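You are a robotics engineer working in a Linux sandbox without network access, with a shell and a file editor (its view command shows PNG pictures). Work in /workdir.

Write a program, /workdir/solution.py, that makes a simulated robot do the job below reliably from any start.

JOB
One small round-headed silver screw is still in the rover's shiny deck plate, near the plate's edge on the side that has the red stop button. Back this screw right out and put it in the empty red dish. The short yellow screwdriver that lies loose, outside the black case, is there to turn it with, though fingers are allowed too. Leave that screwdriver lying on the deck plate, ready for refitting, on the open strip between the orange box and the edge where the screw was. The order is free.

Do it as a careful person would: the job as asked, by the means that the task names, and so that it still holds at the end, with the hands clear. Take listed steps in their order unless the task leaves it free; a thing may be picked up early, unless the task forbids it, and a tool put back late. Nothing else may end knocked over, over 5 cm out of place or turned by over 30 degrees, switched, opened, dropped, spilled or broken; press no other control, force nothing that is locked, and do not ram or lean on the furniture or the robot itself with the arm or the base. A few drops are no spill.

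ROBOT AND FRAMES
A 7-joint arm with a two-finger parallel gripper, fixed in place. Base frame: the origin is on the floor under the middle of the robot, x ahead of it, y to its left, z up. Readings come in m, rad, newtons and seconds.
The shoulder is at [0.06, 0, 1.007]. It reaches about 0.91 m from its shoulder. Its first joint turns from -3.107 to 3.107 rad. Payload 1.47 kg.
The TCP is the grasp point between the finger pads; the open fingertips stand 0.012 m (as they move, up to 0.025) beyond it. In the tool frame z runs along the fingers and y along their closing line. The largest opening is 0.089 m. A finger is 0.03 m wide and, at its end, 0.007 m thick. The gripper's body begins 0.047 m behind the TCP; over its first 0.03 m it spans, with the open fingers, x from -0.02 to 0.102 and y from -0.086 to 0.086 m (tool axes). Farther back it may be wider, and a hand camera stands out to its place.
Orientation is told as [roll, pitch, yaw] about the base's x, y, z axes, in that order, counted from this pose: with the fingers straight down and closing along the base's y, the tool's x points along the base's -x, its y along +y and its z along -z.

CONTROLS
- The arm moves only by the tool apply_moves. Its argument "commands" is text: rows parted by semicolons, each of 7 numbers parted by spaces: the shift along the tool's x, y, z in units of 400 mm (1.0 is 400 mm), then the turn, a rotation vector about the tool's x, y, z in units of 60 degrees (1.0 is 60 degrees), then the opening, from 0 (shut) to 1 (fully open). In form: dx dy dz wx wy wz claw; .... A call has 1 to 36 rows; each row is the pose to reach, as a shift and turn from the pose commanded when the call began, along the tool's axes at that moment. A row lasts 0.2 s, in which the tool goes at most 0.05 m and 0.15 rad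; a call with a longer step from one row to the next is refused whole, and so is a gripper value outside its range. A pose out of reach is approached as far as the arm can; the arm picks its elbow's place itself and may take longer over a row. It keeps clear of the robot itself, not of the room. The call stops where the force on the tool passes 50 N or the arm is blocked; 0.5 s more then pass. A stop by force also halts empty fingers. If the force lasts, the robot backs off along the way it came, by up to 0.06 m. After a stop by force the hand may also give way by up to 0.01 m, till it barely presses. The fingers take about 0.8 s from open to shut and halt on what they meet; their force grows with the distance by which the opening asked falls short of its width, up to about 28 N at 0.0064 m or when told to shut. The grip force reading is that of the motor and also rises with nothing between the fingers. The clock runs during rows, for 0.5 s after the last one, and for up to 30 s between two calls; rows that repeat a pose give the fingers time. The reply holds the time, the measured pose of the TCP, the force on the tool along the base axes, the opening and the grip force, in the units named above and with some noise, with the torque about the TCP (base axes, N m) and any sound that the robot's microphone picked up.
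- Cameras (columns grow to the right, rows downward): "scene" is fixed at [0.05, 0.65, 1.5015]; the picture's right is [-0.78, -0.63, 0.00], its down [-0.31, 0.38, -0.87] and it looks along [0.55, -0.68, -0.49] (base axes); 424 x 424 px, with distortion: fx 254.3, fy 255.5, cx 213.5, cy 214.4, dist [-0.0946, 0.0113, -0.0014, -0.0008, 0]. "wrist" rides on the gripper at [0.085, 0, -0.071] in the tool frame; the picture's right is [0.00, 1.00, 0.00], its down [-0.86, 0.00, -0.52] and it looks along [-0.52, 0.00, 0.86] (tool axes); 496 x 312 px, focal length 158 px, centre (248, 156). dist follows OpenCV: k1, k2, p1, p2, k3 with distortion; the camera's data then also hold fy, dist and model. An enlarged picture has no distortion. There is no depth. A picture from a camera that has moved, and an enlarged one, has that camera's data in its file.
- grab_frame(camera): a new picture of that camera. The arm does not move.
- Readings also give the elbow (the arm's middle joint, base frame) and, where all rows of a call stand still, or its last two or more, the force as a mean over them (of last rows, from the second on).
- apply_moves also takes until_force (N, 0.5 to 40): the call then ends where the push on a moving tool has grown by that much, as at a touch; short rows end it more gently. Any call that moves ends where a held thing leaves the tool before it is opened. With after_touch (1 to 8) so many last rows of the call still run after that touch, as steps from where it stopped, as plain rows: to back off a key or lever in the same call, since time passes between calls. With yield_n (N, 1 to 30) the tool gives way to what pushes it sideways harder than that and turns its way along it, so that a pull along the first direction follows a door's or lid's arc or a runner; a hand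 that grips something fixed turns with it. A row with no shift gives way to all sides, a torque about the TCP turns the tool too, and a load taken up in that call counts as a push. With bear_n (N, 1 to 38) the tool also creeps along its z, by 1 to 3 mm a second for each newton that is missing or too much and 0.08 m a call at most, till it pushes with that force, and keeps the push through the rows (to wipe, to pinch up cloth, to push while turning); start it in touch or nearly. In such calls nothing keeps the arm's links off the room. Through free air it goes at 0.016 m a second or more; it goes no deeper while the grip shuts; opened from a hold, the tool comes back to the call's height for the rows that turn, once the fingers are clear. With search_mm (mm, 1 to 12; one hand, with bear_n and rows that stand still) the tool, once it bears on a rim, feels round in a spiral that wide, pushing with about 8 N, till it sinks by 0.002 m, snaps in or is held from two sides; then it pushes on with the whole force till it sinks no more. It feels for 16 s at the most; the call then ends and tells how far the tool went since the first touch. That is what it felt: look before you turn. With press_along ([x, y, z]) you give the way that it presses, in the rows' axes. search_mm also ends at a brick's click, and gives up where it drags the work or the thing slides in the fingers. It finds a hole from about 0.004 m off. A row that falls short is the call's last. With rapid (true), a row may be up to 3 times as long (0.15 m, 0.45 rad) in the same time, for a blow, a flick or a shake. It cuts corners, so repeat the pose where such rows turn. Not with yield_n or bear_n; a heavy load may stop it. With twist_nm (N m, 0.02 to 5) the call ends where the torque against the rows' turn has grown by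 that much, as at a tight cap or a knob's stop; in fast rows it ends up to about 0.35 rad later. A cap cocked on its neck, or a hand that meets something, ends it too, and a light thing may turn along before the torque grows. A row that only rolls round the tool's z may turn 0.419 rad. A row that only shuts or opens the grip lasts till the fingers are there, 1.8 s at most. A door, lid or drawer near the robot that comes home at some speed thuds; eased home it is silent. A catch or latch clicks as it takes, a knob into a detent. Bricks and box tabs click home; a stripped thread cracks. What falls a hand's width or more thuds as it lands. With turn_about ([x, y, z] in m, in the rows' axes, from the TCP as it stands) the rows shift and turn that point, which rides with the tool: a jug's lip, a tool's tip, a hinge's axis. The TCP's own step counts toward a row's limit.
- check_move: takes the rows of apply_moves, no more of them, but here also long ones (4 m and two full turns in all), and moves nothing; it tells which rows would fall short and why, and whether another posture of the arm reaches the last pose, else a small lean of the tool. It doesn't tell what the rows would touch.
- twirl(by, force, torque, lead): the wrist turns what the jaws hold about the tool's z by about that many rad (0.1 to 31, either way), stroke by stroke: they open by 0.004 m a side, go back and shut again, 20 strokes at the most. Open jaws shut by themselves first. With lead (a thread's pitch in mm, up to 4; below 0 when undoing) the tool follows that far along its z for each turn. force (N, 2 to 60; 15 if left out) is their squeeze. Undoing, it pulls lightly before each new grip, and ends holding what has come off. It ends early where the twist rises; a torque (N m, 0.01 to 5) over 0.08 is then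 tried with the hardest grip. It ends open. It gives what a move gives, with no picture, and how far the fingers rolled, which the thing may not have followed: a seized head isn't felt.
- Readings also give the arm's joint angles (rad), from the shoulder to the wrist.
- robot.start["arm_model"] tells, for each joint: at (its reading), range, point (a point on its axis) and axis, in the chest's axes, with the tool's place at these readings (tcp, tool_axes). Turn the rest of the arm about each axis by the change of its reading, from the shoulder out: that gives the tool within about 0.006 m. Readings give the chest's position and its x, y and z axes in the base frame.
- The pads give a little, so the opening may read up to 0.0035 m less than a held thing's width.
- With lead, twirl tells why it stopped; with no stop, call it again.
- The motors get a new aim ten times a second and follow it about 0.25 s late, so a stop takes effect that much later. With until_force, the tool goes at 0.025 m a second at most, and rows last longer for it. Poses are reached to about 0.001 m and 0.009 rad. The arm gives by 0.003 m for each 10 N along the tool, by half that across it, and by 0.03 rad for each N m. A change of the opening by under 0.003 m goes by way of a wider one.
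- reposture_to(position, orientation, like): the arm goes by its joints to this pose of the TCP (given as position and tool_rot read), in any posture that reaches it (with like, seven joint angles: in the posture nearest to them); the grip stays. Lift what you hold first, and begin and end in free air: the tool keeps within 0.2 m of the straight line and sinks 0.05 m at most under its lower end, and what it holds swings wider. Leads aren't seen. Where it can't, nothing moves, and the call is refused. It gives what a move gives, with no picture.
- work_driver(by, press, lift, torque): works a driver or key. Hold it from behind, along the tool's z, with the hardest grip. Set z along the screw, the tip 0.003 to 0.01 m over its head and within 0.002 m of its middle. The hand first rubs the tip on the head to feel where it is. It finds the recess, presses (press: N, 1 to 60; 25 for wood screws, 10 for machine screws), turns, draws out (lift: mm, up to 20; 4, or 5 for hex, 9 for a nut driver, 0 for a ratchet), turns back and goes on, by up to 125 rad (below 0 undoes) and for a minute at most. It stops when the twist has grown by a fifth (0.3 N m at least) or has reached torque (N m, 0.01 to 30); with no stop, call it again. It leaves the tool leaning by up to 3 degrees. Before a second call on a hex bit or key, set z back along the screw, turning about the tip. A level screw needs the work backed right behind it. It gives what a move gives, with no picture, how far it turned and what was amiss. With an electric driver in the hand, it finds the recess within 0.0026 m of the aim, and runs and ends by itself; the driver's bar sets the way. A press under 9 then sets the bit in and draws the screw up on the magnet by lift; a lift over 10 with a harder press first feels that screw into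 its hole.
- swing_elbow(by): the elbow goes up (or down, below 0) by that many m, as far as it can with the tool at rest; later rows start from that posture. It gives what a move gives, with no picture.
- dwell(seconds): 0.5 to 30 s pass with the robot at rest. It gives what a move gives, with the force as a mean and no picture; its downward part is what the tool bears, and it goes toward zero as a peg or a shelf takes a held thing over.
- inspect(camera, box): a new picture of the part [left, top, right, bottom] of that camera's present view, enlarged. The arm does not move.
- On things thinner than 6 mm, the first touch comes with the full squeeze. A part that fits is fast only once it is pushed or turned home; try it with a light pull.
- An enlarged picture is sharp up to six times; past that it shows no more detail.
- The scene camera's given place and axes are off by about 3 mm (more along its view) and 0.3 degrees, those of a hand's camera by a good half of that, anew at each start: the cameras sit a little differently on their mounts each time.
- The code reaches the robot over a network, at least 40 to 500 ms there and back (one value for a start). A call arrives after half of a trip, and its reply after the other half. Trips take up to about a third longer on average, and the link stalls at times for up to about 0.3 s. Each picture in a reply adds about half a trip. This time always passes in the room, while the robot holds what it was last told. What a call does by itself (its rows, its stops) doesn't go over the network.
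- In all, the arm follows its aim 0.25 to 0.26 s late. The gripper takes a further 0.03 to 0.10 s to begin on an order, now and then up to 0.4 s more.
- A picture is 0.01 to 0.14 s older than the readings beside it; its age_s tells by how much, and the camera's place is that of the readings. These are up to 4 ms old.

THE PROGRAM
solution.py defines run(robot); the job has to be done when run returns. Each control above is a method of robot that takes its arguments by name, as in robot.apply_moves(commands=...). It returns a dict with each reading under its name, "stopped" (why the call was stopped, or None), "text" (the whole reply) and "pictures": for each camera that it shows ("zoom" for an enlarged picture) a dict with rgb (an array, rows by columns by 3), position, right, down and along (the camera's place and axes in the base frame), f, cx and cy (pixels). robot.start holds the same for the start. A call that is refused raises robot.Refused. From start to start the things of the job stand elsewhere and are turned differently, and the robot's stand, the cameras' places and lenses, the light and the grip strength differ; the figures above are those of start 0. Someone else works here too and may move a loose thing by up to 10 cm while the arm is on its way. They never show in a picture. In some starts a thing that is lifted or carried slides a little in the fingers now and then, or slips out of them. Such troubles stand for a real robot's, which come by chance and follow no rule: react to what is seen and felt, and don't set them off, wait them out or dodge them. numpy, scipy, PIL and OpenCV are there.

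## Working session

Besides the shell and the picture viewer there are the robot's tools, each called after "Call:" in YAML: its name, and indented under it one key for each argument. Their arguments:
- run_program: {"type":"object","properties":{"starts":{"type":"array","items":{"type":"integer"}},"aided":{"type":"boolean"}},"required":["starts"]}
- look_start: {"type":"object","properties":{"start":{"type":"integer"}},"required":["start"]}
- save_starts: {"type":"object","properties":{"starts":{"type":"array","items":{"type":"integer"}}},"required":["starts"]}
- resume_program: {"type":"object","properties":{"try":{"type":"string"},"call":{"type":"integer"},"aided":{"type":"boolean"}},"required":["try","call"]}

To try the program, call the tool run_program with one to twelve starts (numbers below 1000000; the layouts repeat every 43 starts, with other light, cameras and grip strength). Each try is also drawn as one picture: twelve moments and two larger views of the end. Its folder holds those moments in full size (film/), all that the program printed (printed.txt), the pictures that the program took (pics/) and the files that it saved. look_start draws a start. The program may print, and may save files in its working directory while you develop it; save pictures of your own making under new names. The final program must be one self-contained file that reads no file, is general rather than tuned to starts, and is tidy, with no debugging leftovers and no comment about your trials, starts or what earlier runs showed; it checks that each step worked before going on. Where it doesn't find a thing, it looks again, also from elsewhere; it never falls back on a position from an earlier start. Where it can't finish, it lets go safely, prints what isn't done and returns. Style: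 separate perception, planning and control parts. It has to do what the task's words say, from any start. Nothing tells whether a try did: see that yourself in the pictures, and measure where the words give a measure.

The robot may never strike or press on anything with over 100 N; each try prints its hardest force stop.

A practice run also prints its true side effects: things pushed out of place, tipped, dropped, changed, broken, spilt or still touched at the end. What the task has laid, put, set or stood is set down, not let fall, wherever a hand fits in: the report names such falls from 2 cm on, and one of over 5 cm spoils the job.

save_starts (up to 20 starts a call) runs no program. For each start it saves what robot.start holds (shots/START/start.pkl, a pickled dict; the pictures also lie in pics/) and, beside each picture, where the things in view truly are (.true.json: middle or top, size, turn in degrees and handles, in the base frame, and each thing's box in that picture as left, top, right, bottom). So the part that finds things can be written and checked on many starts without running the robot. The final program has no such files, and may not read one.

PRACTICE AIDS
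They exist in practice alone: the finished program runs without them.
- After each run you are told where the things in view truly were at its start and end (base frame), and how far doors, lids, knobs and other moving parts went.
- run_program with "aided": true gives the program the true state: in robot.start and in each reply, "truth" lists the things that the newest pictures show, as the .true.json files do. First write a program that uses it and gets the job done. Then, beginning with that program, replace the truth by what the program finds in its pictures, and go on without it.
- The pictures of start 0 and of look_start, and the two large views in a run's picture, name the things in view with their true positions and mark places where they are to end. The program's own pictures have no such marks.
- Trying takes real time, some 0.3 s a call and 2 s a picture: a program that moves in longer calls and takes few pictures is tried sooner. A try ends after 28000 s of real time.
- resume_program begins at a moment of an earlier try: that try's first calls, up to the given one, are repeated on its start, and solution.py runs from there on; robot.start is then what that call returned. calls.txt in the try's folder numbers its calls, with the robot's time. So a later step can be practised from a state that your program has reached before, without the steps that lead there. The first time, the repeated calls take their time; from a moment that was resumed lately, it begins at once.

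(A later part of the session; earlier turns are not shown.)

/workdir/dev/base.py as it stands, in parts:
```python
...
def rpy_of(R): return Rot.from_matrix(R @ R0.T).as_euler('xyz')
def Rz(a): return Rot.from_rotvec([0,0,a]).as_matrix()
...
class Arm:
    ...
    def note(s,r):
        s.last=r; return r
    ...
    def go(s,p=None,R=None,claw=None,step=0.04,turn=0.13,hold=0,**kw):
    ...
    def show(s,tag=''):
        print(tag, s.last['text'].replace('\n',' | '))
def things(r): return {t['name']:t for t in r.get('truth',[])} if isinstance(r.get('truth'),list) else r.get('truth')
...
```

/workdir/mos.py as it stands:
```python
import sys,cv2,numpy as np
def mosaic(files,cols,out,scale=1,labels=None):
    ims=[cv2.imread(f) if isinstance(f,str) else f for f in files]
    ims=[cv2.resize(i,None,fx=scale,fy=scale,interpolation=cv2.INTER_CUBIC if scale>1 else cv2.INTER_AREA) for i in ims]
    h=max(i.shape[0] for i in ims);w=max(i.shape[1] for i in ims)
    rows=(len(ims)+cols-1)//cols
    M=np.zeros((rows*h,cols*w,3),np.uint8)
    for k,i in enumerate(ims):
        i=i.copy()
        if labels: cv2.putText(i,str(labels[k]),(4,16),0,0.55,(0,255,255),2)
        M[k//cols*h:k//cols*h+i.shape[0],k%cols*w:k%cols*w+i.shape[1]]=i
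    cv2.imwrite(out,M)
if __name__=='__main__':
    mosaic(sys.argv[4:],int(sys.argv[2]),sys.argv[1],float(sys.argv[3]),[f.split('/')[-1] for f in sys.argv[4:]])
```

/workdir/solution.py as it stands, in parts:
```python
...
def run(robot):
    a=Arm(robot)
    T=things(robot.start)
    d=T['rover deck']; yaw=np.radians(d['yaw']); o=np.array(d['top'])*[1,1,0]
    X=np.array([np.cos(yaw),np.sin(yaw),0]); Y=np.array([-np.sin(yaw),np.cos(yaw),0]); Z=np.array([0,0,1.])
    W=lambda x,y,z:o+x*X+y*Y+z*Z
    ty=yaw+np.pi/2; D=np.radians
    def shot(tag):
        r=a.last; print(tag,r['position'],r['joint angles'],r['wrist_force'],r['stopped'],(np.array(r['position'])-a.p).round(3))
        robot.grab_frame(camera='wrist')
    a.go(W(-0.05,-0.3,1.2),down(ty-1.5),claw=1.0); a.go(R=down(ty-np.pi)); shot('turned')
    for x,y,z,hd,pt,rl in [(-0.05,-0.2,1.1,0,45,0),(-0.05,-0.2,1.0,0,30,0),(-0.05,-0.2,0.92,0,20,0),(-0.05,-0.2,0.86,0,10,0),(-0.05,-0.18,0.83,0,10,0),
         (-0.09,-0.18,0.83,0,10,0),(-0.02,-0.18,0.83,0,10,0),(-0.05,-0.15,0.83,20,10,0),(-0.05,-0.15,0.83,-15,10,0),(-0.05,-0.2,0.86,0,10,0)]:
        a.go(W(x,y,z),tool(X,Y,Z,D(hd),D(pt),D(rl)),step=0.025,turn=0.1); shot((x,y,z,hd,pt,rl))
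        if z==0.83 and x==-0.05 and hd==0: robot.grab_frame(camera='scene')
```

View /workdir/tmp/a.png

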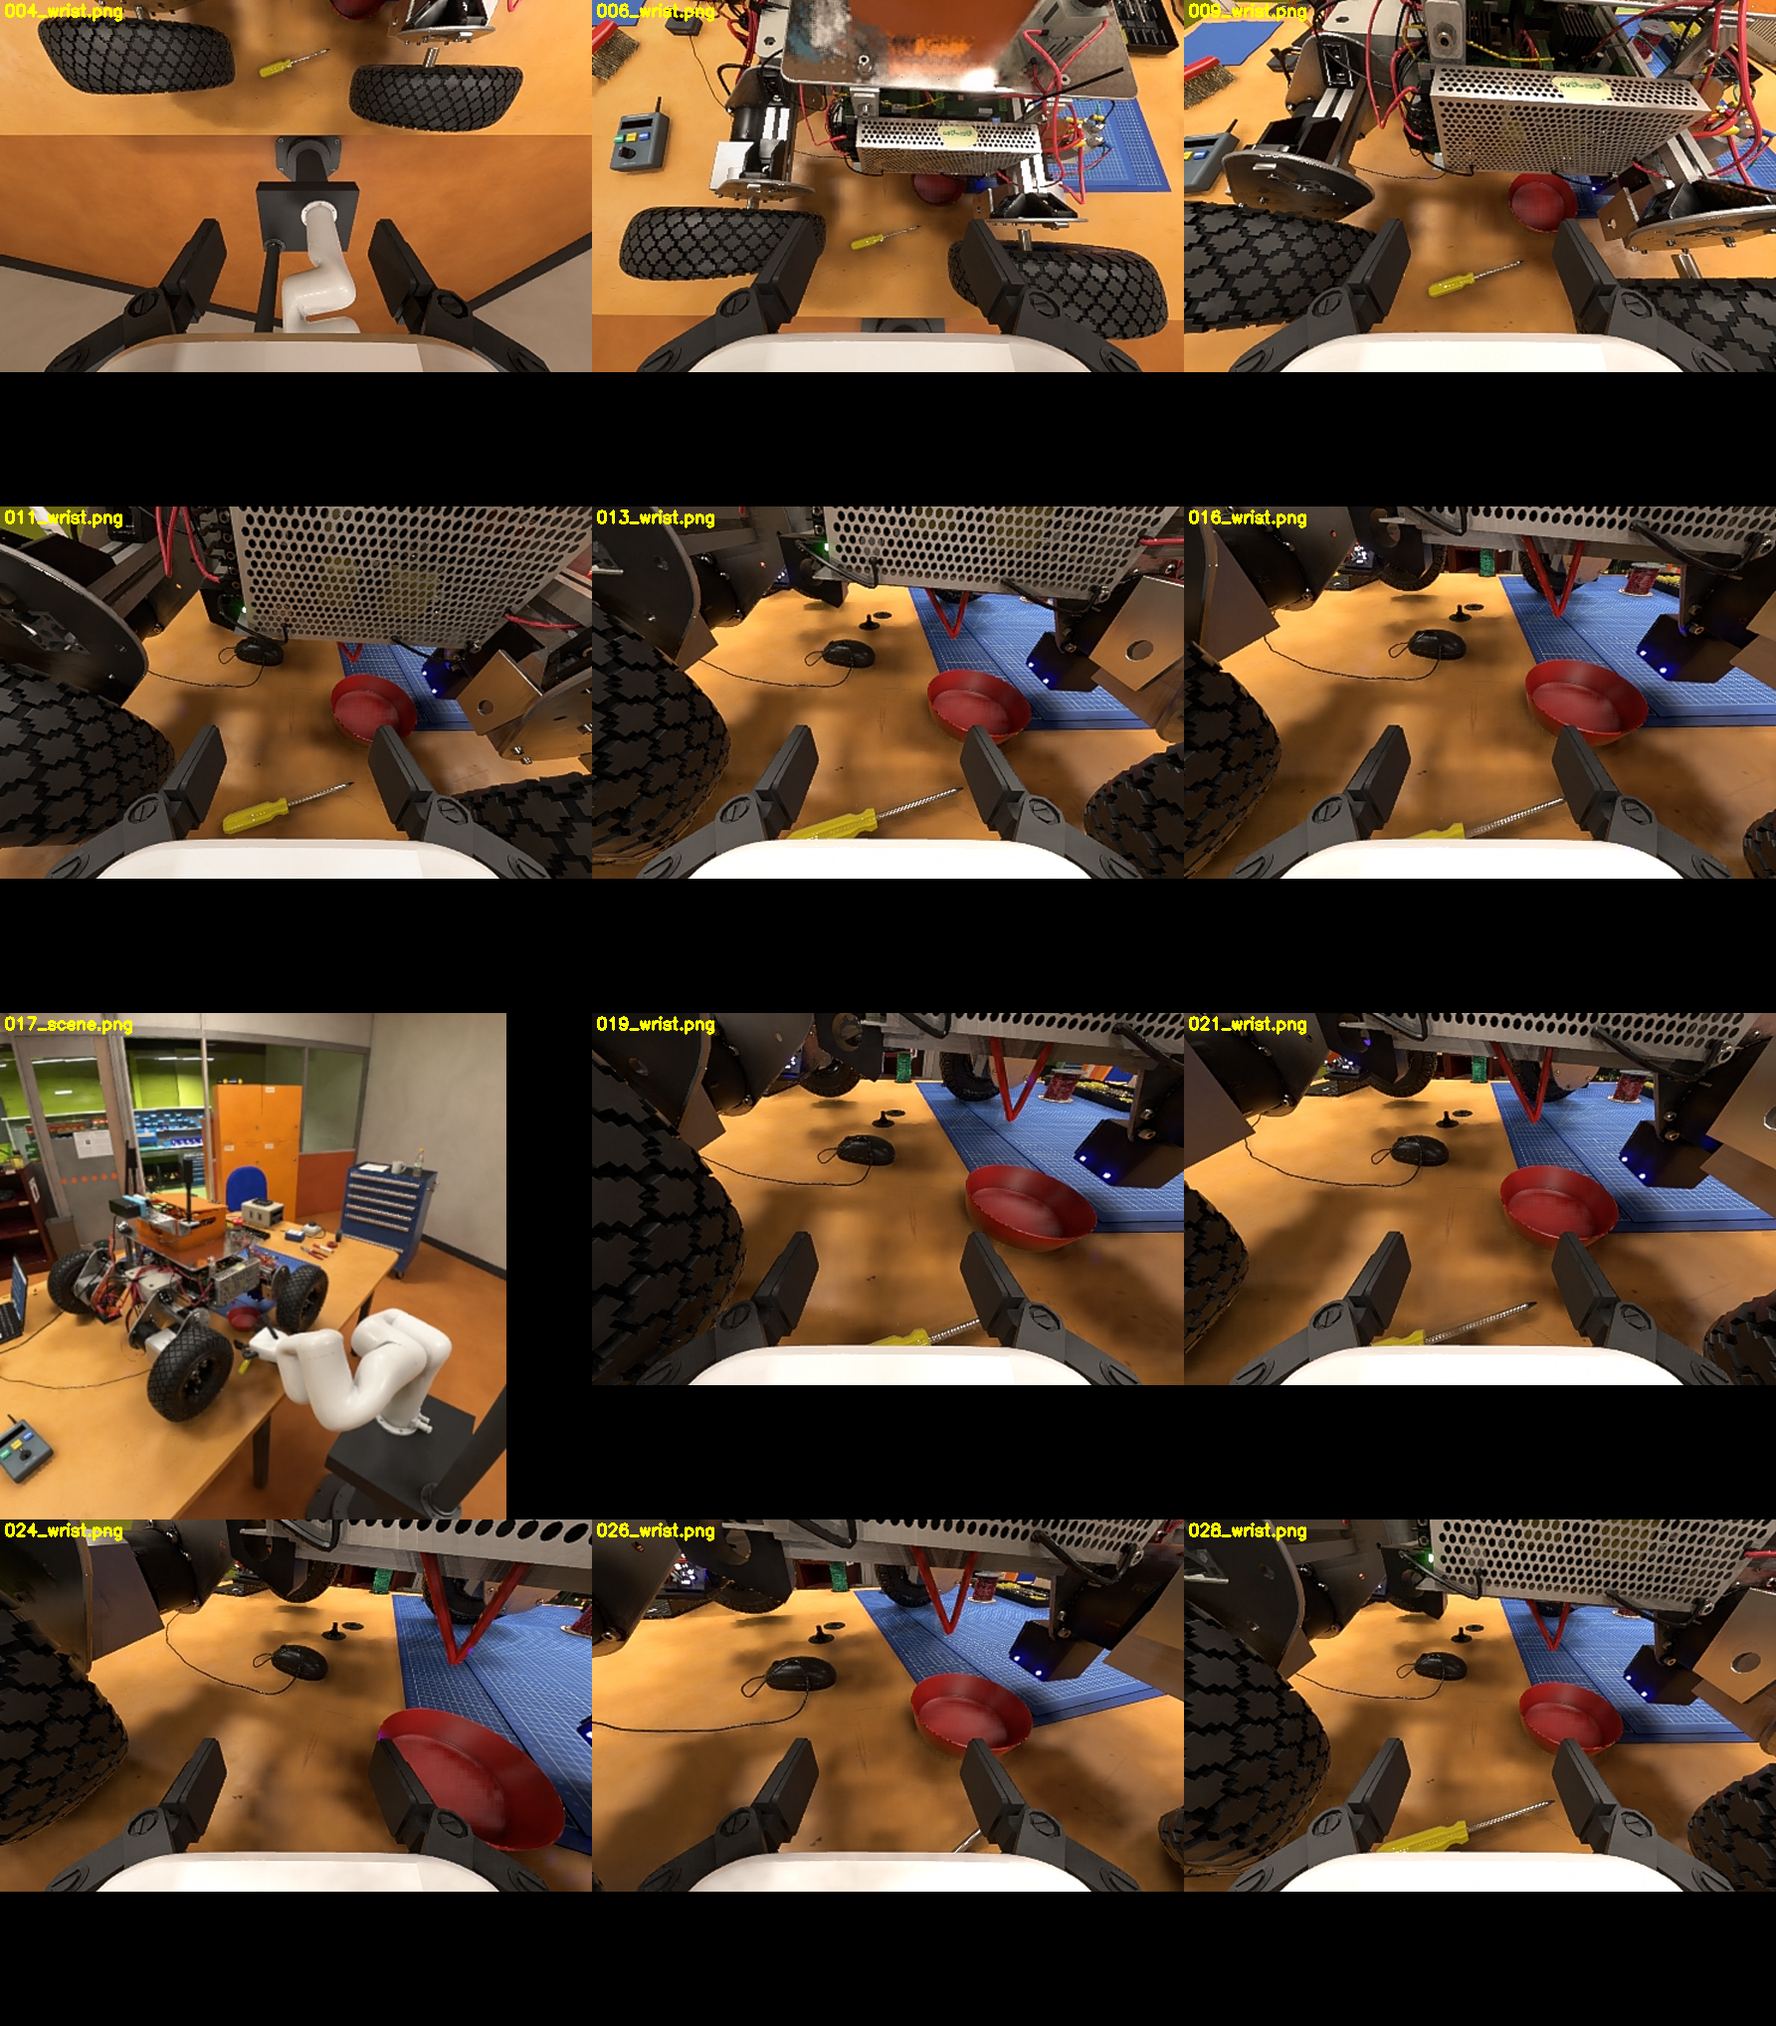

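```bash
cd /workdir; cat > dev/kin.py <<'E'
class Kin:
    def __init__(s,start):
        m=start['arm_model']; s.q0=np.array(m['at']); s.lim=np.array(m['range'])
        c=np.array(start['chest position']); A=np.array(start['chest axes']).T
        s.pt=np.array(m['point'])@A.T+c; s.ax=np.array(m['axis'])@A.T; s.ax/=np.linalg.norm(s.ax,axis=1)[:,None]
        s.tcp=A@np.array(m['tcp'])+c; s.Rt=Rot.from_matrix(A@np.array(m['tool_axes']).T).as_matrix()
    def chain(s,q):
        R=np.eye(3); t=np.zeros(3); P=[];A=[]
        for i in range(7):
            P.append(R@s.pt[i]+t); A.append(R@s.ax[i])
            Ri=cv2.Rodrigues(s.ax[i]*(q[i]-s.q0[i]))[0]
            t=t+R@(s.pt[i]-Ri@s.pt[i]); R=R@Ri
        return np.array(P),np.array(A),R@s.tcp+t,R@s.Rt
    def ik(s,p,R,q,pref=None,n=80):
        q=np.array(q,float)
        for it in range(n):
            P,A,t,Rt=s.chain(q)
            e=np.r_[p-t,0.3*cv2.Rodrigues(R@Rt.T)[0].ravel()]
            J=np.r_[np.cross(A,t-P).T,0.3*A.T]
            Ji=J.T@np.linalg.inv(J@J.T+1e-5*np.eye(6))
            dq=Ji@e
            if pref is not None and it<n-10: dq+=0.3*(np.eye(7)-Ji@J)@pref(q)
            elif np.linalg.norm(e)<1e-5: break
            q=np.clip(q+dq*min(1,0.3/np.abs(dq).max()),s.lim[:,0]+0.03,s.lim[:,1]-0.03)
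        return q,np.linalg.norm(e)
def tool(X,Y,Z,head,pitch,roll):
    """fingers along heading (0=+Y, + toward -X), pitched down; roll 0 = camera on top"""
    h=np.cos(head)*Y-np.sin(head)*X
    z=np.cos(pitch)*h-np.sin(pitch)*Z; x=np.sin(pitch)*h+np.cos(pitch)*Z
    return np.stack([x,np.cross(z,x),z],1)@Rz(roll)
E
cat > dev/t1.py <<'E'
st=pickle.load(open('shots/11/start.pkl','rb')); k=Kin(st)
np.set_printoptions(precision=4,suppress=True)
P,A,t,R=k.chain(np.zeros(7)); print(P,A,t,R,sep='\n')
print(k.chain([-1.817, -1.332, 2.267, 2.653, 0.471, -1.325, 1.072])[2])
X=np.array([0,-1.,0]);Y=np.array([1.,0,0]);Z=np.array([0,0,1.]); o=np.array([0.666,0.031,0]); W=lambda x,y,z:o+x*X+y*Y+z*Z; D=np.radians
for x,y,z,hd,pt,rl in [(-0.05,-0.2,1.1,0,45,0),(-0.05,-0.2,0.85,0,30,0),(-0.05,-0.2,0.85,0,45,0),(-0.05,-0.1,0.79,0,30,0),(-0.05,-0.,0.79,0,20,0),(-0.16,-0.03,0.79,25,20,0),(-0.05,-0.3,0.85,0,45,170),(-0.05,-0.2,0.85,0,30,170)]:
    q,e=k.ik(W(x,y,z),tool(X,Y,Z,D(hd),D(pt),D(rl)),[0,0,0,2.4,0,0,-D(rl)],lambda q:-q*[0,0,1,0,0,0,0])
    P,A,t,R=k.chain(q); print(q.round(2),round(e,4),'elbow',P[3].round(2),'wrist',P[4].round(2))
E
cat dev/base.py dev/kin.py dev/t1.py > tmp/t.py; python3 tmp/t.py
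```

```text
[[ 0.0601 -0.      1.0071]
 [ 0.0601 -0.      1.0071]
 [ 0.0601  0.      1.3001]
 [ 0.1126  0.      1.3001]
 [ 0.0351 -0.0001  1.6426]
 [ 0.0351 -0.0001  1.6426]
 [-0.0409  0.      1.7396]]
[[ 0.      0.      1.    ]
 [ 0.0003  1.      0.    ]
 [ 0.0001 -0.0001  1.    ]
 [ 0.0003  1.      0.0001]
 [ 0.0001 -0.0001  1.    ]
 [ 0.0004  1.      0.0001]
 [ 0.0001 -0.0001  1.    ]]
[-0.0409  0.      1.8894]
[[-1.     -0.0005  0.0001]
 [ 0.0005 -1.     -0.0001]
 [ 0.0001 -0.0001  1.    ]]
[0.5362 0.0804 0.8311]
[ 0.24 -0.75  0.    2.63 -0.35  0.52  0.48] 0.0 elbow [-0.1  -0.04  1.26] wrist [0.24 0.05 1.23]
[ 0.45  0.39  0.    2.94  0.41 -1.22  0.09] 0.0 elbow [0.2  0.07 1.26] wrist [0.21 0.07 0.91]
[ 0.47  0.05  0.    2.93  0.56 -0.65 -0.12] 0.0 elbow [0.12 0.03 1.3 ] wrist [0.24 0.09 0.97]
[ 0.3   0.7   0.    2.56  0.28 -1.16  0.04] 0.0 elbow [0.28 0.07 1.2 ] wrist [0.31 0.08 0.85]
[ 0.23  0.92 -0.    2.18  0.23 -1.18 -0.01] 0.0 elbow [0.32 0.06 1.14] wrist [0.41 0.08 0.8 ]
[ 0.23  0.92  0.    2.19 -0.2  -1.19  0.01] 0.0 elbow [0.32 0.06 1.14] wrist [0.4  0.08 0.8 ]
[-0.49 -0.73  0.86  3.13 -0.54 -0.46 -2.3 ] 0.101 elbow [-0.07  0.12  1.25] wrist [0.19 0.04 1.03]
[ 0.81  0.41 -0.36  2.96  0.35 -1.17 -3.02] 0.0198 elbow [0.18 0.1  1.26] wrist [0.22 0.06 0.91]
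```

```bash
cd /workdir; cat > dev/e2.py <<'E'
def run(robot):
    a=Arm(robot); k=Kin(robot.start)
    T=things(robot.start)
    d=T['rover deck']; yaw=np.radians(d['yaw']); o=np.array(d['top'])*[1,1,0]
    X=np.array([np.cos(yaw),np.sin(yaw),0]); Y=np.array([-np.sin(yaw),np.cos(yaw),0]); Z=np.array([0,0,1.])
    W=lambda x,y,z:o+x*X+y*Y+z*Z
    ty=yaw+np.pi/2; D=np.radians
    def shot(tag):
        r=a.last; print(tag,r['time'],r['position'],r['joint angles'],r['wrist_force'],r['stopped'],(np.array(r['position'])-a.p).round(3))
        robot.grab_frame(camera='wrist')
    def rep(p,R,q0=None):
        q,e=k.ik(p,R,a.last['joint angles'] if q0 is None else q0,lambda q:-q*[0,0,1,0,0,0,0])
        try: a.note(robot.reposture_to(position=list(map(float,p)),orientation=list(map(float,rpy_of(R))),like=list(map(float,q))))
        except robot.Refused as ex: print('REFUSED',ex); return False
        a.p,a.R=p,R; print('   want',q.round(3),round(e,4)); return True
    a.go(W(0.1,-0.33,1.3))
    rep(W(0.1,-0.3,1.25),tool(X,Y,Z,0,D(70),0),[0,0,0,2,0,1,0]); a.show('rep')
    for x,y,z,hd,pt,rl in [(x,-0.25,1.25,0,60,0) for x in (0.15,0.09,0.03,-0.03,-0.09,-0.15,-0.21,-0.27)]+[(x,-0.17,1.16,0,50,0) for x in (-0.27,-0.21,-0.15,-0.09,-0.03,0.03,0.09)]+\
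        [(x,-0.24,1.07,0,50,0) for x in (0.09,0.03,-0.03,-0.09,-0.15,-0.21)]:
        if rep(W(x,y,z),tool(X,Y,Z,D(hd),D(pt),D(rl))): shot((x,y,z,hd,pt,rl))
    a.go(claw=0.0,hold=3)
    for x,y,z,hd,pt,rl in [(-0.06,-0.22,1.06,0,45,0),(-0.06,-0.21,1.0,0,40,0),(-0.09,-0.21,0.96,0,35,0),(-0.06,-0.21,0.96,0,35,0),(-0.03,-0.21,0.96,0,35,0),(-0.06,-0.2,0.91,0,30,0),
        (-0.06,-0.2,0.87,0,25,0),(-0.03,-0.2,0.87,0,25,0),(-0.09,-0.2,0.87,0,25,0),
        (-0.09,-0.18,0.84,0,20,0),(-0.06,-0.18,0.84,0,20,0),(-0.03,-0.18,0.84,0,20,0),
        (-0.03,-0.16,0.80,0,18,0),(-0.06,-0.16,0.80,0,18,0),(-0.09,-0.16,0.80,0,18,0),(-0.09,-0.13,0.80,20,18,0),(-0.06,-0.13,0.80,20,18,0),(-0.06,-0.13,0.79,0,18,0),
        (-0.03,-0.13,0.79,-10,18,0),(-0.06,-0.1,0.79,0,18,0),(-0.09,-0.09,0.79,15,18,0),(-0.06,-0.16,0.8,0,18,0)]:
        if rep(W(x,y,z),tool(X,Y,Z,D(hd),D(pt),D(rl))): shot((x,y,z,hd,pt,rl))
    robot.grab_frame(camera='scene')
E
cat dev/base.py dev/kin.py dev/e2.py > solution.py
```

```text
(no output)
```

Call:
run_program:
  starts: [11]
  aided: true

```text
start 11: the program ran to its end; ended at 85 s after 88 calls; force stops 0; side effects: none; picture: runs/008_start11/film.png
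truly, at the start (base frame, m): red parts dish middle [0.758, 0.38, 0.769], turned -48.0 degrees; short cross screwdriver middle [0.478, 0.165, 0.76], turned 9.0 degrees; rover deck top [0.666, 0.031, 1.068], turned -90.0 degrees; red stop button middle [0.651, -0.071, 1.138], slid to 0.0 (shut 0.0, open 0.006); rear port wheel middle [0.418, -0.147, 0.878], turned to -4.6 degrees (shut 0.0, open 360.0); helix antenna middle [0.695, 0.082, 1.324], turned -90.0 degrees
truly, at the end (base frame, m): red parts dish middle [0.758, 0.38, 0.769], turned -48.0 degrees; short cross screwdriver middle [0.478, 0.165, 0.76], turned 9.0 degrees; rover deck top [0.666, 0.031, 1.068], turned -90.0 degrees; front port wheel middle [0.469, 0.32, 0.878], turned to 2.7 degrees (shut 0.0, open 360.0); computer mouse middle [0.758, 0.163, 0.769], turned -105.0 degrees; rear port wheel middle [0.418, -0.147, 0.878], turned to -4.6 degrees (shut 0.0, open 360.0); rover middle [0.773, 0.05, 1.053], turned -90.0 degrees; red stop button middle [0.651, -0.071, 1.138], slid to 0.0 (shut 0.0, open 0.006); mouse cord middle [0.786, 0.4, 0.756]; spool half middle [0.931, 0.135, 0.765], turned -90.0 degrees
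truly, parts that move: red stop button slides from 0 (shut) to 6 (open) mm: 0 at the start, 0 to 0 on the way, 0 at the end; rear port wheel turns from 0 (shut) to 360 (open) degrees: -4.6 at the start, -4.6 to -4.6 on the way, -4.6 at the end; orange box lid turns from 6 (shut) to 118 (open) degrees: 5.8 at the start, 5.8 to 5.8 on the way, 5.8 at the end; camera head turns from 0 (shut) to 50 (open) degrees: -0 at the start, -0 to -0 on the way, -0 at the end; front port wheel turns from 0 (shut) to 360 (open) degrees: 2.7 at the start, 2.7 to 2.7 on the way, 2.7 at the end; battery isolator knob turns from 0 (shut) to 90 (open) degrees: 90 at the start, 90 to 90 on the way, 90 at the end; mouse scroll wheel turns from 0 (shut) to 360 (open) degrees: 0 at the start, 0 to 0 on the way, 0 at the end
 -1.523  0.141] 0.0
(-0.06, -0.18, 0.84, 0, 20, 0) 64.0 [0.4857, 0.0907, 0.8399] [0.443, 0.679, 0.005, 2.794, 0.424, -1.527, 0.14] [-0.2, 0.1, 0.0] None [-0. -0. -0.]
   want [ 0.305  0.684 -0.     2.822  0.286 -1.571  0.107] 0.0
(-0.03, -0.18, 0.84, 0, 20, 0) 65.7 [0.4856, 0.0613, 0.8404] [0.304, 0.684, 0.005, 2.822, 0.293, -1.574, 0.106] [0.6, 0.1, 0.0] None [-0.  0.  0.]
   want [ 0.308  0.896 -0.031  2.661  0.267 -1.628  0.137] 0.0086
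(-0.03, -0.16, 0.8, 0, 18, 0) 67.5 [0.5056, 0.0611, 0.8001] [0.333, 0.89, -0.049, 2.665, 0.278, -1.637, 0.154] [0.3, 0.0, 0.4] None [-0.  0.  0.]
   want [ 0.402  0.887  0.     2.637  0.381 -1.612  0.147] 0.0
(-0.06, -0.16, 0.8, 0, 18, 0) 69.0 [0.5058, 0.0909, 0.8001] [0.387, 0.881, 0.017, 2.639, 0.386, -1.606, 0.133] [0.2, 0.2, -0.3] None [-0. -0.  0.]
   want [ 0.522  0.879  0.     2.606  0.494 -1.557  0.169] 0.0
(-0.09, -0.16, 0.8, 0, 18, 0) 70.6 [0.5057, 0.1211, 0.7996] [0.522, 0.876, 0.002, 2.608, 0.494, -1.555, 0.169] [0.3, -0.2, 0.3] None [-0.  0. -0.]
   want [ 0.157  0.876 -0.     2.557 -0.183 -1.542 -0.055] 0.0
(-0.09, -0.13, 0.8, 20, 18, 0) 72.9 [0.5362, 0.1207, 0.8004] [0.15, 0.876, 0.007, 2.557, -0.185, -1.543, -0.065] [0.3, -0.5, 0.2] None [ 0. -0.  0.]
   want [ 0.04   0.876 -0.     2.566 -0.294 -1.544 -0.09 ] 0.0
(-0.06, -0.13, 0.8, 20, 18, 0) 74.4 [0.5361, 0.0906, 0.7999] [0.031, 0.876, 0.007, 2.566, -0.297, -1.543, -0.099] [-0.4, -0.1, 0.2] None [ 0. -0. -0.]
   want [ 0.363  0.915  0.     2.538  0.344 -1.55   0.109] 0.0
(-0.06, -0.13, 0.79, 0, 18, 0) 76.6 [0.5362, 0.0912, 0.7903] [0.363, 0.909, -0.002, 2.541, 0.339, -1.543, 0.108] [-0.2, -0.4, 0.6] None [0. 0. 0.]
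   want [ 0.404  0.911  0.     2.523  0.548 -1.505  0.159] 0.0
(-0.03, -0.13, 0.79, -10, 18, 0) 78.3 [0.5356, 0.0613, 0.7896] [0.407, 0.908, -0.002, 2.525, 0.548, -1.499, 0.161] [-0.4, -0.7, -0.9] None [-0.  0. -0.]
   want [ 0.332  0.911 -0.     2.458  0.317 -1.472  0.074] 0.0
(-0.06, -0.1, 0.79, 0, 18, 0) 80.0 [0.566, 0.0903, 0.7904] [0.339, 0.908, -0.003, 2.459, 0.326, -1.47, 0.075] [0.0, 0.4, 0.5] None [-0.    -0.001  0.   ]
   want [ 0.204  0.912 -0.     2.429 -0.056 -1.456 -0.011] 0.0
(-0.09, -0.09, 0.79, 15, 18, 0) 82.0 [0.5759, 0.1208, 0.7899] [0.199, 0.913, 0.005, 2.429, -0.056, -1.459, -0.016] [-0.4, 0.6, 1.0] None [-0. -0. -0.]
   want [ 0.402  0.887  0.     2.637  0.381 -1.612  0.147] 0.0
(-0.06, -0.16, 0.8, 0, 18, 0) 83.9 [0.5061, 0.0908, 0.8] [0.401, 0.885, -0.003, 2.639, 0.375, -1.609, 0.145] [0.1, -0.5, 0.0] None [ 0. -0.  0.]
```

```bash
cd /workdir; R=$(ls -d runs/* | tail -1); cut -c1-190 $R/printed.txt | head -60; python3 mos.py tmp/a.png 4 0.9 $(ls $R/pics/*.png | awk 'NR%2==1' | tail -20)
```

```text
   want [-0.288 -0.658 -0.007  1.894  0.095  1.571 -0.278] 0.0
rep time: 5.5 | position: [0.3658, -0.0691, 1.2496] | tool_rot: [-0.005, 0.345, 3.14] | wrist_force: [0.1, 0.8, -1.0] | wrist_torque: [0.02, 0.01, 0.05] | width: 0.0888 | finger_force: 0.2 |
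   want [-0.452 -0.605 -0.003  1.952  0.227  1.322 -0.458] 0.0
(0.15, -0.25, 1.25, 0, 60, 0) 6.9 [0.416, -0.1192, 1.25] [-0.428, -0.6, -0.017, 1.946, 0.215, 1.326, -0.447] [0.3, 0.5, 0.2] None [-0. -0.  0.]
   want [-0.246 -0.669  0.004  1.998  0.127  1.304 -0.244] 0.0
(0.09, -0.25, 1.25, 0, 60, 0) 8.6 [0.4159, -0.0592, 1.2495] [-0.239, -0.667, 0.0, 1.997, 0.122, 1.306, -0.239] [0.0, -0.2, 0.1] None [-0. -0. -0.]
   want [-7.000e-03 -6.910e-01  6.000e-03  2.013e+00  5.000e-03  1.296e+00
 -2.000e-03] 0.0
(0.03, -0.25, 1.25, 0, 60, 0) 10.3 [0.4154, 0.001, 1.2502] [-0.009, -0.691, 0.007, 2.012, 0.005, 1.299, -0.002] [-0.8, 0.1, -0.6] None [-0.001  0.     0.   ]
   want [ 0.236 -0.668  0.005  1.997 -0.12   1.303  0.243] 0.0
(-0.03, -0.25, 1.25, 0, 60, 0) 12.1 [0.4159, 0.0611, 1.2504] [0.222, -0.665, 0.012, 1.993, -0.112, 1.306, 0.236] [-0.3, -0.2, -0.1] None [-0.  0.  0.]
   want [ 0.458 -0.602  0.003  1.95  -0.23   1.323  0.464] 0.0
(-0.09, -0.25, 1.25, 0, 60, 0) 13.8 [0.4164, 0.1209, 1.2498] [0.431, -0.599, 0.017, 1.948, -0.215, 1.321, 0.452] [0.1, -0.5, 0.5] None [ 0. -0. -0.]
   want [ 6.430e-01 -5.030e-01  1.000e-03  1.873e+00 -3.120e-01  1.349e+00
  6.470e-01] 0.0
(-0.15, -0.25, 1.25, 0, 60, 0) 15.5 [0.4164, 0.1813, 1.2505] [0.607, -0.499, 0.023, 1.869, -0.293, 1.347, 0.634] [-0.3, -0.4, -0.3] None [0. 0. 0.]
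   want [ 0.788 -0.377  0.     1.766 -0.369  1.379  0.79 ] 0.0
(-0.21, -0.25, 1.25, 0, 60, 0) 17.2 [0.4164, 0.2412, 1.2498] [0.742, -0.374, 0.031, 1.763, -0.351, 1.375, 0.777] [-0.5, 0.3, 0.6] None [ 0.  0. -0.]
   want [ 0.901 -0.23   0.     1.627 -0.408  1.414  0.897] 0.0
(-0.27, -0.25, 1.25, 0, 60, 0) 18.8 [0.416, 0.3013, 1.2502] [0.855, -0.229, 0.037, 1.623, -0.394, 1.412, 0.888] [-0.8, 0.7, -0.6] None [-0.  0.  0.]
   want [ 0.767 -0.208 -0.     1.95  -0.583  0.944  1.004] 0.0
(-0.27, -0.17, 1.16, 0, 50, 0) 20.8 [0.4961, 0.3009, 1.1606] [0.773, -0.206, -0.007, 1.944, -0.581, 0.949, 0.998] [0.2, -0.1, 0.1] None [ 0.    -0.     0.001]
   want [ 0.649 -0.343 -0.     2.087 -0.528  0.881  0.882] 0.0
(-0.21, -0.17, 1.16, 0, 50, 0) 22.5 [0.4957, 0.2408, 1.1595] [0.614, -0.346, 0.028, 2.091, -0.513, 0.873, 0.871] [0.3, 1.0, -0.1] None [-0. -0. -0.]
   want [ 0.512 -0.46  -0.     2.198 -0.444  0.822  0.719] 0.0
(-0.15, -0.17, 1.16, 0, 50, 0) 24.2 [0.4963, 0.1808, 1.16] [0.487, -0.461, 0.017, 2.199, -0.429, 0.817, 0.707] [0.0, -1.1, 0.1] None [ 0. -0.  0.]
   want [ 0.355 -0.552 -0.     2.282 -0.325  0.772  0.513] 0.0
(-0.09, -0.17, 1.16, 0, 50, 0) 26.1 [0.496, 0.1208, 1.1597] [0.367, -0.552, -0.01, 2.283, -0.335, 0.773, 0.52] [-0.2, 0.5, -0.8] None [ 0. -0. -0.]
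   want [ 1.840e-01 -6.120e-01 -1.000e-03  2.335e+00 -1.750e-01  7.370e-01
  2.710e-01] 0.0
(-0.03, -0.17, 1.16, 0, 50, 0) 28.0 [0.4955, 0.0603, 1.1599] [0.175, -0.613, 0.005, 2.335, -0.166, 0.737, 0.262] [-0.2, -0.5, -0.7] None [-0.001 -0.001 -0.   ]
   want [ 5.000e-03 -6.340e-01 -2.000e-03  2.353e+00 -5.000e-03  7.240e-01
  6.000e-03] 0.0
(0.03, -0.17, 1.16, 0, 50, 0) 29.7 [0.4961, 0.001, 1.1604] [0.005, -0.634, -0.002, 2.353, -0.003, 0.724, 0.003] [-0.5, 0.2, 0.3] None [0. 0. 0.]
   want [-1.740e-01 -6.140e-01 -1.000e-03  2.336e+00  1.670e-01  7.360e-01
 -2.600e-01] 0.0
(0.09, -0.17, 1.16, 0, 50, 0) 31.6 [0.4956, -0.0596, 1.1607] [-0.162, -0.614, -0.012, 2.334, 0.159, 0.738, -0.255] [0.1, 0.4, -0.3] None [-0.    -0.001  0.001]
   want [-2.090e-01 -8.900e-01 -1.000e-03  2.738e+00  2.320e-01  6.190e-01
 -3.530e-01] 0.0
(0.09, -0.24, 1.07, 0, 50, 0) 33.5 [0.4259, -0.059, 1.0705] [-0.197, -0.892, -0.01, 2.74, 0.216, 0.616, -0.34] [0.9, 0.8, 0.2] None [-0.  0.  0.]
   want [-2.000e-03 -9.220e-01  5.000e-03  2.761e+00  5.000e-03  6.050e-01
 -0.000e+00] 0.0
(0.03, -0.24, 1.07, 0, 50, 0) 35.5 [0.4259, 0.0013, 1.0702] [-0.003, -0.922, 0.007, 2.759, 0.003, 0.606, 0.003] [-0.2, 0.0, -0.1] None [-0.  0.  0.]
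   want [ 0.212 -0.888  0.005  2.736 -0.233  0.619  0.36 ] 0.0
(-0.03, -0.24, 1.07, 0, 50, 0) 37.4 [0.4265, 0.0609, 1.0698] [0.204, -0.885, 0.012, 2.737, -0.227, 0.616, 0.356] [0.4, -0.7, 0.4] None [ 0. -0. -0.]
   want [ 0.418 -0.794  0.003  2.669 -0.438  0.66   0.685] 0.0
(-0.09, -0.24, 1.07, 0, 50, 0) 39.3 [0.4264, 0.1209, 1.0697] [0.424, -0.792, -0.003, 2.667, -0.449, 0.663, 0.695] [0.2, -1.4, 0.0] None [ 0. -0. -0.]
   want [ 6.020e-01 -6.610e-01  1.000e-03  2.569e+00 -5.860e-01  7.180e-01
  9.480e-01] 0.0
(-0.15, -0.24, 1.07, 0, 50, 0) 41.2 [0.4258, 0.1814, 1.0697] [0.571, -0.66, 0.028, 2.569, -0.564, 0.71, 0.934] [0.4, 0.6, -0.2] None [-0.  0. -0.]
   want [ 0.754 -0.508  0.     2.443 -0.676  0.779  1.142] 0.0
(-0.21, -0.24, 1.07, 0, 50, 0) 43.0 [0.4259, 0.2413, 1.0703] [0.714, -0.506, 0.033, 2.443, -0.654, 0.771, 1.127] [-0.9, 0.2, -0.1] None [-0.  0.  0.]
   want [ 0.281 -0.794 -0.006  2.757 -0.464  0.455  0.618] 0.0
(-0.06, -0.22, 1.06, 0, 45, 0) 47.4 [0.4457, 0.0904, 1.0601] [0.295, -0.796, -0.021, 2.756, -0.469, 0.459, 0.62] [0.2, 0.3, -0.6] None [-0.    -0.001  0.   ]
   want [ 0.124 -0.655  0.009  2.863 -0.972  0.117  1.058] 0.0
(-0.06, -0.21, 1.0, 0, 40, 0) 49.4 [0.4561, 0.0909, 1.0002] [0.103, -0.658, 0.031, 2.866, -0.944, 0.108, 1.038] [0.5, 0.5, -0.4] None [ 0. -0.  0.]
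   want [-0.538 -0.712  0.784  2.959 -0.662 -0.308  1.095] 0.0
(-0.09, -0.21, 0.96, 0, 35, 0) 51.8 [0.4558, 0.1208, 0.9599] [-0.553, -0.719, 0.787, 2.955, -0.7, -0.316, 1.129] [-0.6, 0.5, 0.6] None [-0. -0. -0.]
   want [-0.46  -0.648  0.674  3.023 -0.418 -0.34   0.774] 0.0
(-0.06, -0.21, 0.96, 0, 35, 0) 53.6 [0.4557, 0.091, 0.9598] [-0.443, -0.641, 0.672, 3.028, -0.368, -0.34, 0.733] [0.3, 0.4, -1.0] None [-0.  0. -0.]
```

View /workdir/tmp/a.png

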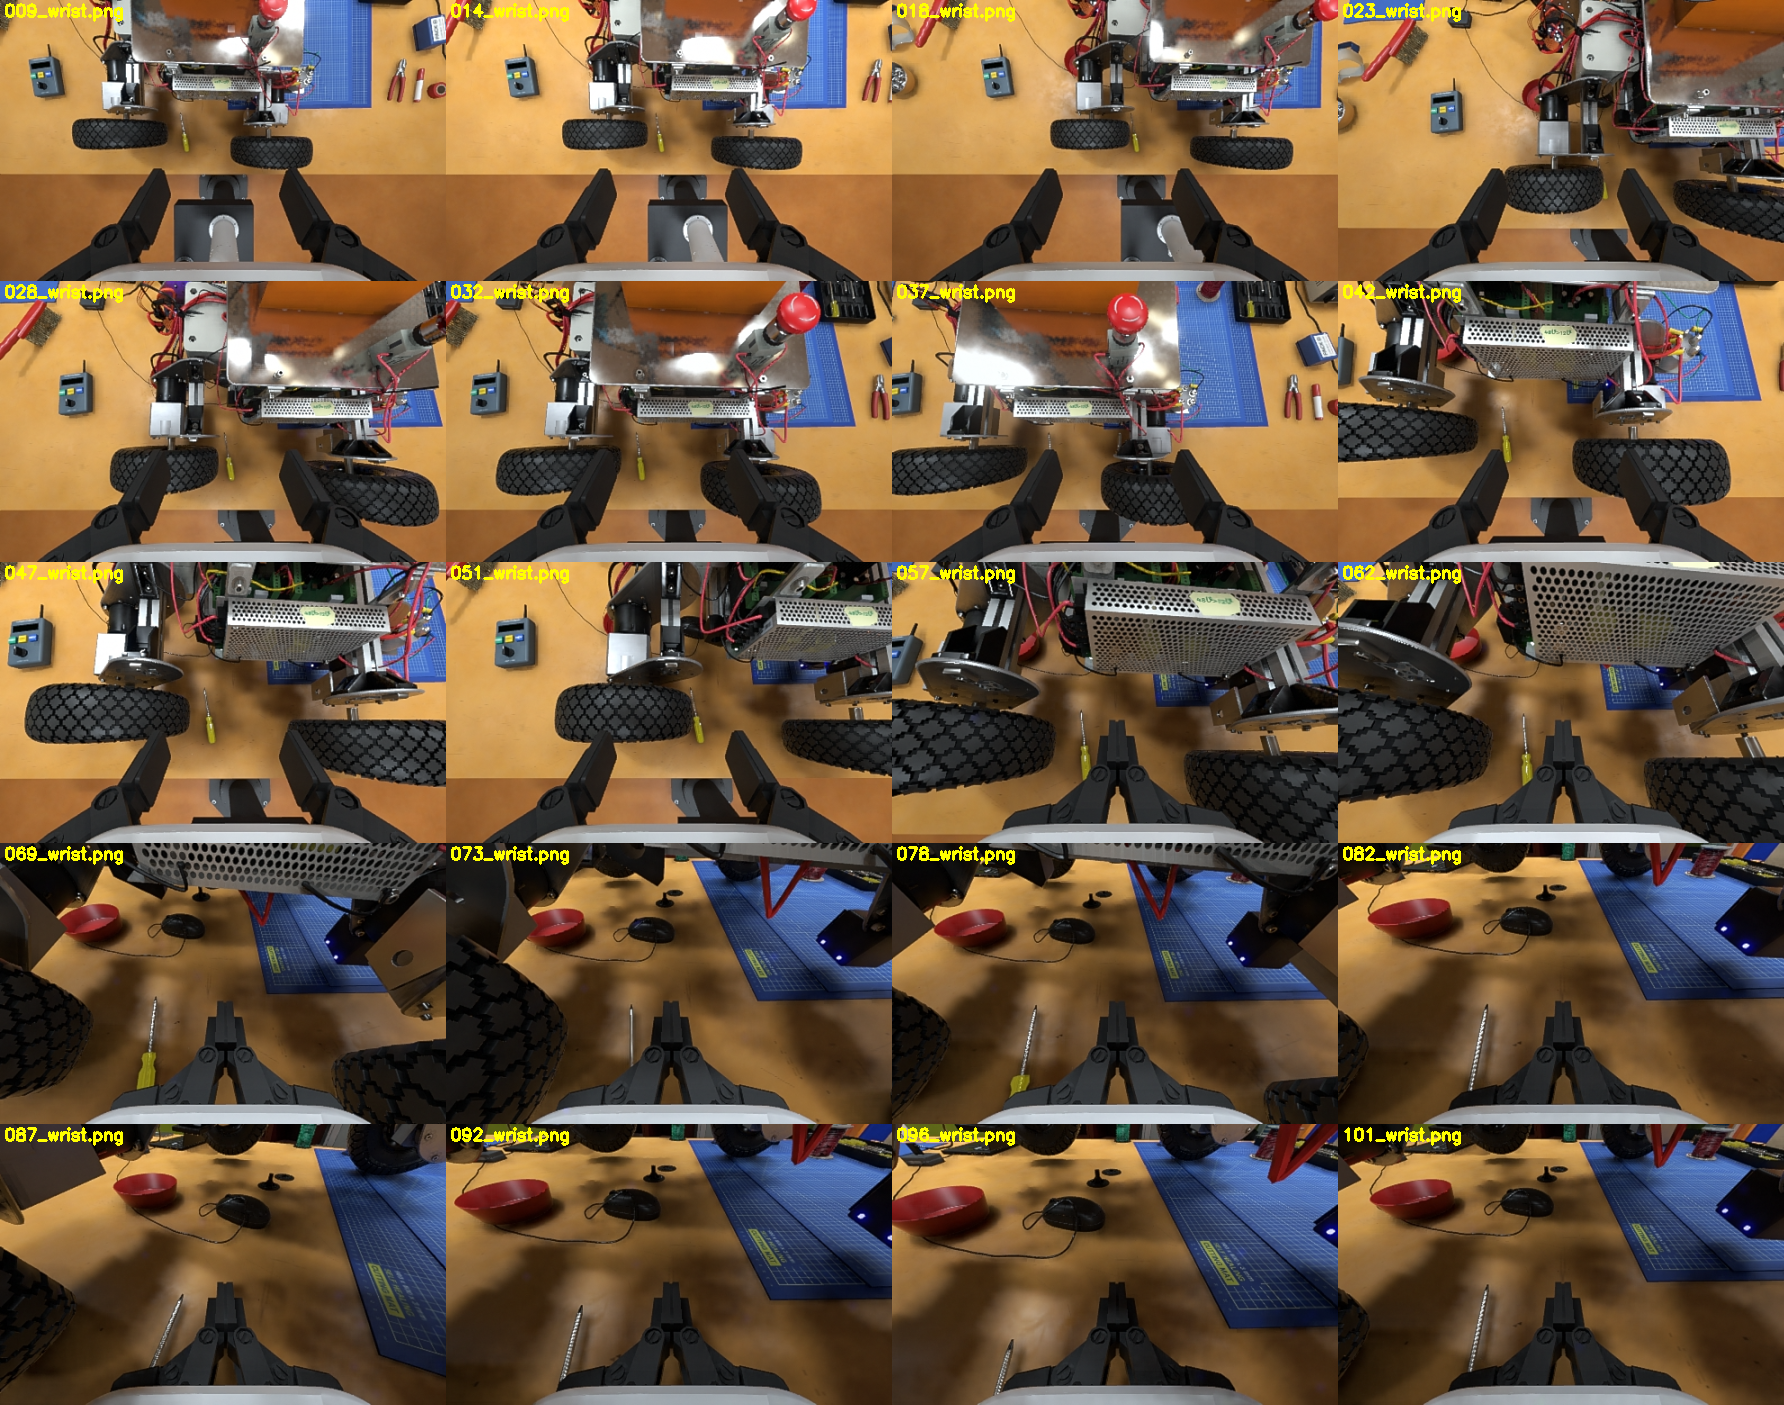

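```bash
cd /workdir; cat > dev/util.py <<'E'
import json,glob,cv2,numpy as np
def load(f):
    d=json.load(open(f[:-4]+'.json')); p={k:(np.array(v,float) if isinstance(v,list) else v) for k,v in d.items()}
    p['rgb']=cv2.imread(f)[:,:,::-1].copy(); p['file']=f; return p
def rays(p,u,v): return ((u-p['cx'])/p['f'])[...,None]*p['right']+((v-p['cy'])/p['f'])[...,None]*p['down']+p['along']
def proj(pic,P):
    d=np.asarray(P,float)-pic['position']; z=d@pic['along']
    return np.stack([pic['cx']+pic['f']*(d@pic['right'])/z, pic['cy']+pic['f']*(d@pic['down'])/z],-1),z
def to_rover(p,o,yaw):
    yaw=np.radians(yaw); R=np.array([[np.cos(yaw),np.sin(yaw),0],[-np.sin(yaw),np.cos(yaw),0],[0,0,1]])
    p=dict(p); p['position']=R@(p['position']-np.array([o[0],o[1],0]))
    for k in('right','down','along'): p[k]=R@p[k]
    return p
E
cat > dev/mvs.py <<'E'
import sys; sys.path.insert(0,'dev')
from util import *
import pickle
run,ox,oy,yaw,out=sys.argv[1],float(sys.argv[2]),float(sys.argv[3]),float(sys.argv[4]),sys.argv[5]
P=[to_rover(load(f),(ox,oy),yaw) for f in sorted(glob.glob(run+'/pics/*_wrist.png'))[1:]]
H,W=312,496
v,u=np.mgrid[:H,:W].astype(np.float32)
mask=np.ones((H,W),np.uint8)
cv2.fillPoly(mask,[np.array([(20,312),(120,230),(170,178),(192,185),(190,270),(205,215),(230,172),(266,172),(290,215),(306,270),(304,185),(326,178),(376,230),(476,312)])],0)
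for p in P: p['g']=cv2.GaussianBlur(np.log(p['rgb'].astype(np.float32).mean(2)+12),(0,0),0.6)
box=lambda a:cv2.blur(a,(5,5))
inv=np.linspace(1/0.9,1/0.05,260)
inv=(np.linspace((1/0.9)**.5,(1/0.05)**.5,260))**2
for i,p in enumerate(P):
    dist=[np.linalg.norm(q['position']-p['position'])+0.1*np.linalg.norm(q['along']-p['along']) if q is not p else 9 for q in P]
    nb=[P[j] for j in np.argsort(dist)[:6]]
    r=rays(p,u+.5,v+.5).astype(np.float32); g=p['g']; m=box(g); s=np.sqrt(np.maximum(box(g*g)-m*m,0)+2e-4)
    best=np.full((H,W),-1,np.float32); bi=np.zeros((H,W),np.float32)
    pre=[]
    for q in nb:
        Rq=np.stack([q['right'],q['down'],q['along']]).astype(np.float32)
        pre.append((r@Rq.T,(Rq@(p['position']-q['position'])).astype(np.float32),q))
    for w in inv:
        sc=[]
        for A,t,q in pre:
            z=np.maximum(A[...,2]+t[2]*np.float32(w),1e-3); x=(A[...,0]+t[0]*np.float32(w))/z*np.float32(q['f'])+np.float32(q['cx']-.5); y=(A[...,1]+t[1]*np.float32(w))/z*np.float32(q['f'])+np.float32(q['cy']-.5)
            h=cv2.remap(q['g'],x,y,cv2.INTER_LINEAR); ok=cv2.remap(mask,x,y,cv2.INTER_NEAREST)
            mh=box(h); sh=np.sqrt(np.maximum(box(h*h)-mh*mh,0)+2e-4)
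            sc.append((box(g*h)-m*mh)/(s*sh)*ok)
        sc=np.sort(np.array(sc),0)[-4:].mean(0); sc=cv2.blur(sc,(3,3))
        b=sc>best; best[b]=sc[b]; bi[b]=w
    p['depth']=np.where((best>0.55)&(mask>0),1/np.maximum(bi,1e-3),0); p['r']=r
    print(i,(p['depth']>0).mean(),flush=True)
pts=[];col=[]
for p in P:
    ok=p['depth']>0; X=p['position']+p['r'][ok]*p['depth'][ok][:,None]; cnt=np.zeros(len(X))
    for q in P:
        if q is p: continue
        uv,z=proj(q,X); uv=uv.astype(int); ins=(z>0)&(uv[:,0]>=0)&(uv[:,0]<W)&(uv[:,1]>=0)&(uv[:,1]<H)
        d=q['depth'][uv[ins,1],uv[ins,0]]; cnt[ins]+=np.abs(d-z[ins])<0.02*z[ins]
    pts.append(X[cnt>=4]); col.append(p['rgb'][ok][cnt>=4])
np.savez(out,pts=np.concatenate(pts),col=np.concatenate(col))
E
time python3 dev/mvs.py runs/008_start11 0.666 0.031 -90 tmp/cloud.npz | tail -3
cat > dev/ortho.py <<'E'
import numpy as np,cv2
def ortho(pts,col,ax,rng,S=1400,front=1):
    (a0,a1),(b0,b1)=rng; a,b=ax; c=3-a-b
    W,H=int((a1-a0)*S),int((b1-b0)*S); im=np.full((H,W,3),(200,255,200),np.uint8)
    o=np.argsort(front*pts[:,c]); p=pts[o]; cl=col[o]
    x=((p[:,a]-a0)*S).astype(int); y=((b1-p[:,b])*S).astype(int); ok=(x>=0)&(x<W)&(y>=0)&(y<H)
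    im[y[ok],x[ok]]=cl[ok][:,::-1]
    for t in np.arange(np.ceil(a0/0.05)*0.05,a1,0.05):
        X=int((t-a0)*S); im[::3,X]=(255,0,0); cv2.putText(im,'%.2f'%t,(X+1,H-4),0,0.4,(255,0,0),1)
    for t in np.arange(np.ceil(b0/0.05)*0.05,b1,0.05):
        Yy=min(H-1,int((b1-t)*S)); im[Yy,::3]=(255,0,0); cv2.putText(im,'%.2f'%t,(1,Yy-2),0,0.4,(255,0,0),1)
    return im
E
python3 - <<'E'
import sys; sys.path.insert(0,'dev')
from ortho import *
d=np.load('tmp/cloud.npz'); P,C=d['pts'],d['col']; print(len(P))
def sl(ax,lo,hi): m=(P[:,ax]>lo)&(P[:,ax]<hi); return P[m],C[m]
r=((-0.45,0.35),(-0.33,0.15))
ims=[ortho(*sl(2,a,b),(0,1),r,1150) for a,b in((0.78,0.86),(0.86,0.92),(0.92,1.0),(1.0,1.4))]
cv2.imwrite('tmp/a.png',np.vstack([np.hstack(ims[:2]),np.hstack(ims[2:])]))
r=((-0.45,0.35),(0.73,1.1))
ims=[ortho(*sl(1,a,b),(0,2),r,1150,-1) for a,b in((-0.32,-0.2),(-0.2,-0.15),(-0.15,-0.11),(-0.11,-0.06),(-0.06,0.0),(0,0.15))]
cv2.imwrite('tmp/b.png',np.vstack([np.hstack(ims[:2]),np.hstack(ims[2:4]),np.hstack(ims[4:])]))
E
```

```text
Still running in the background as job /tmp/bash_jobs.1000/950ea2023d53 (pid 1372).
```

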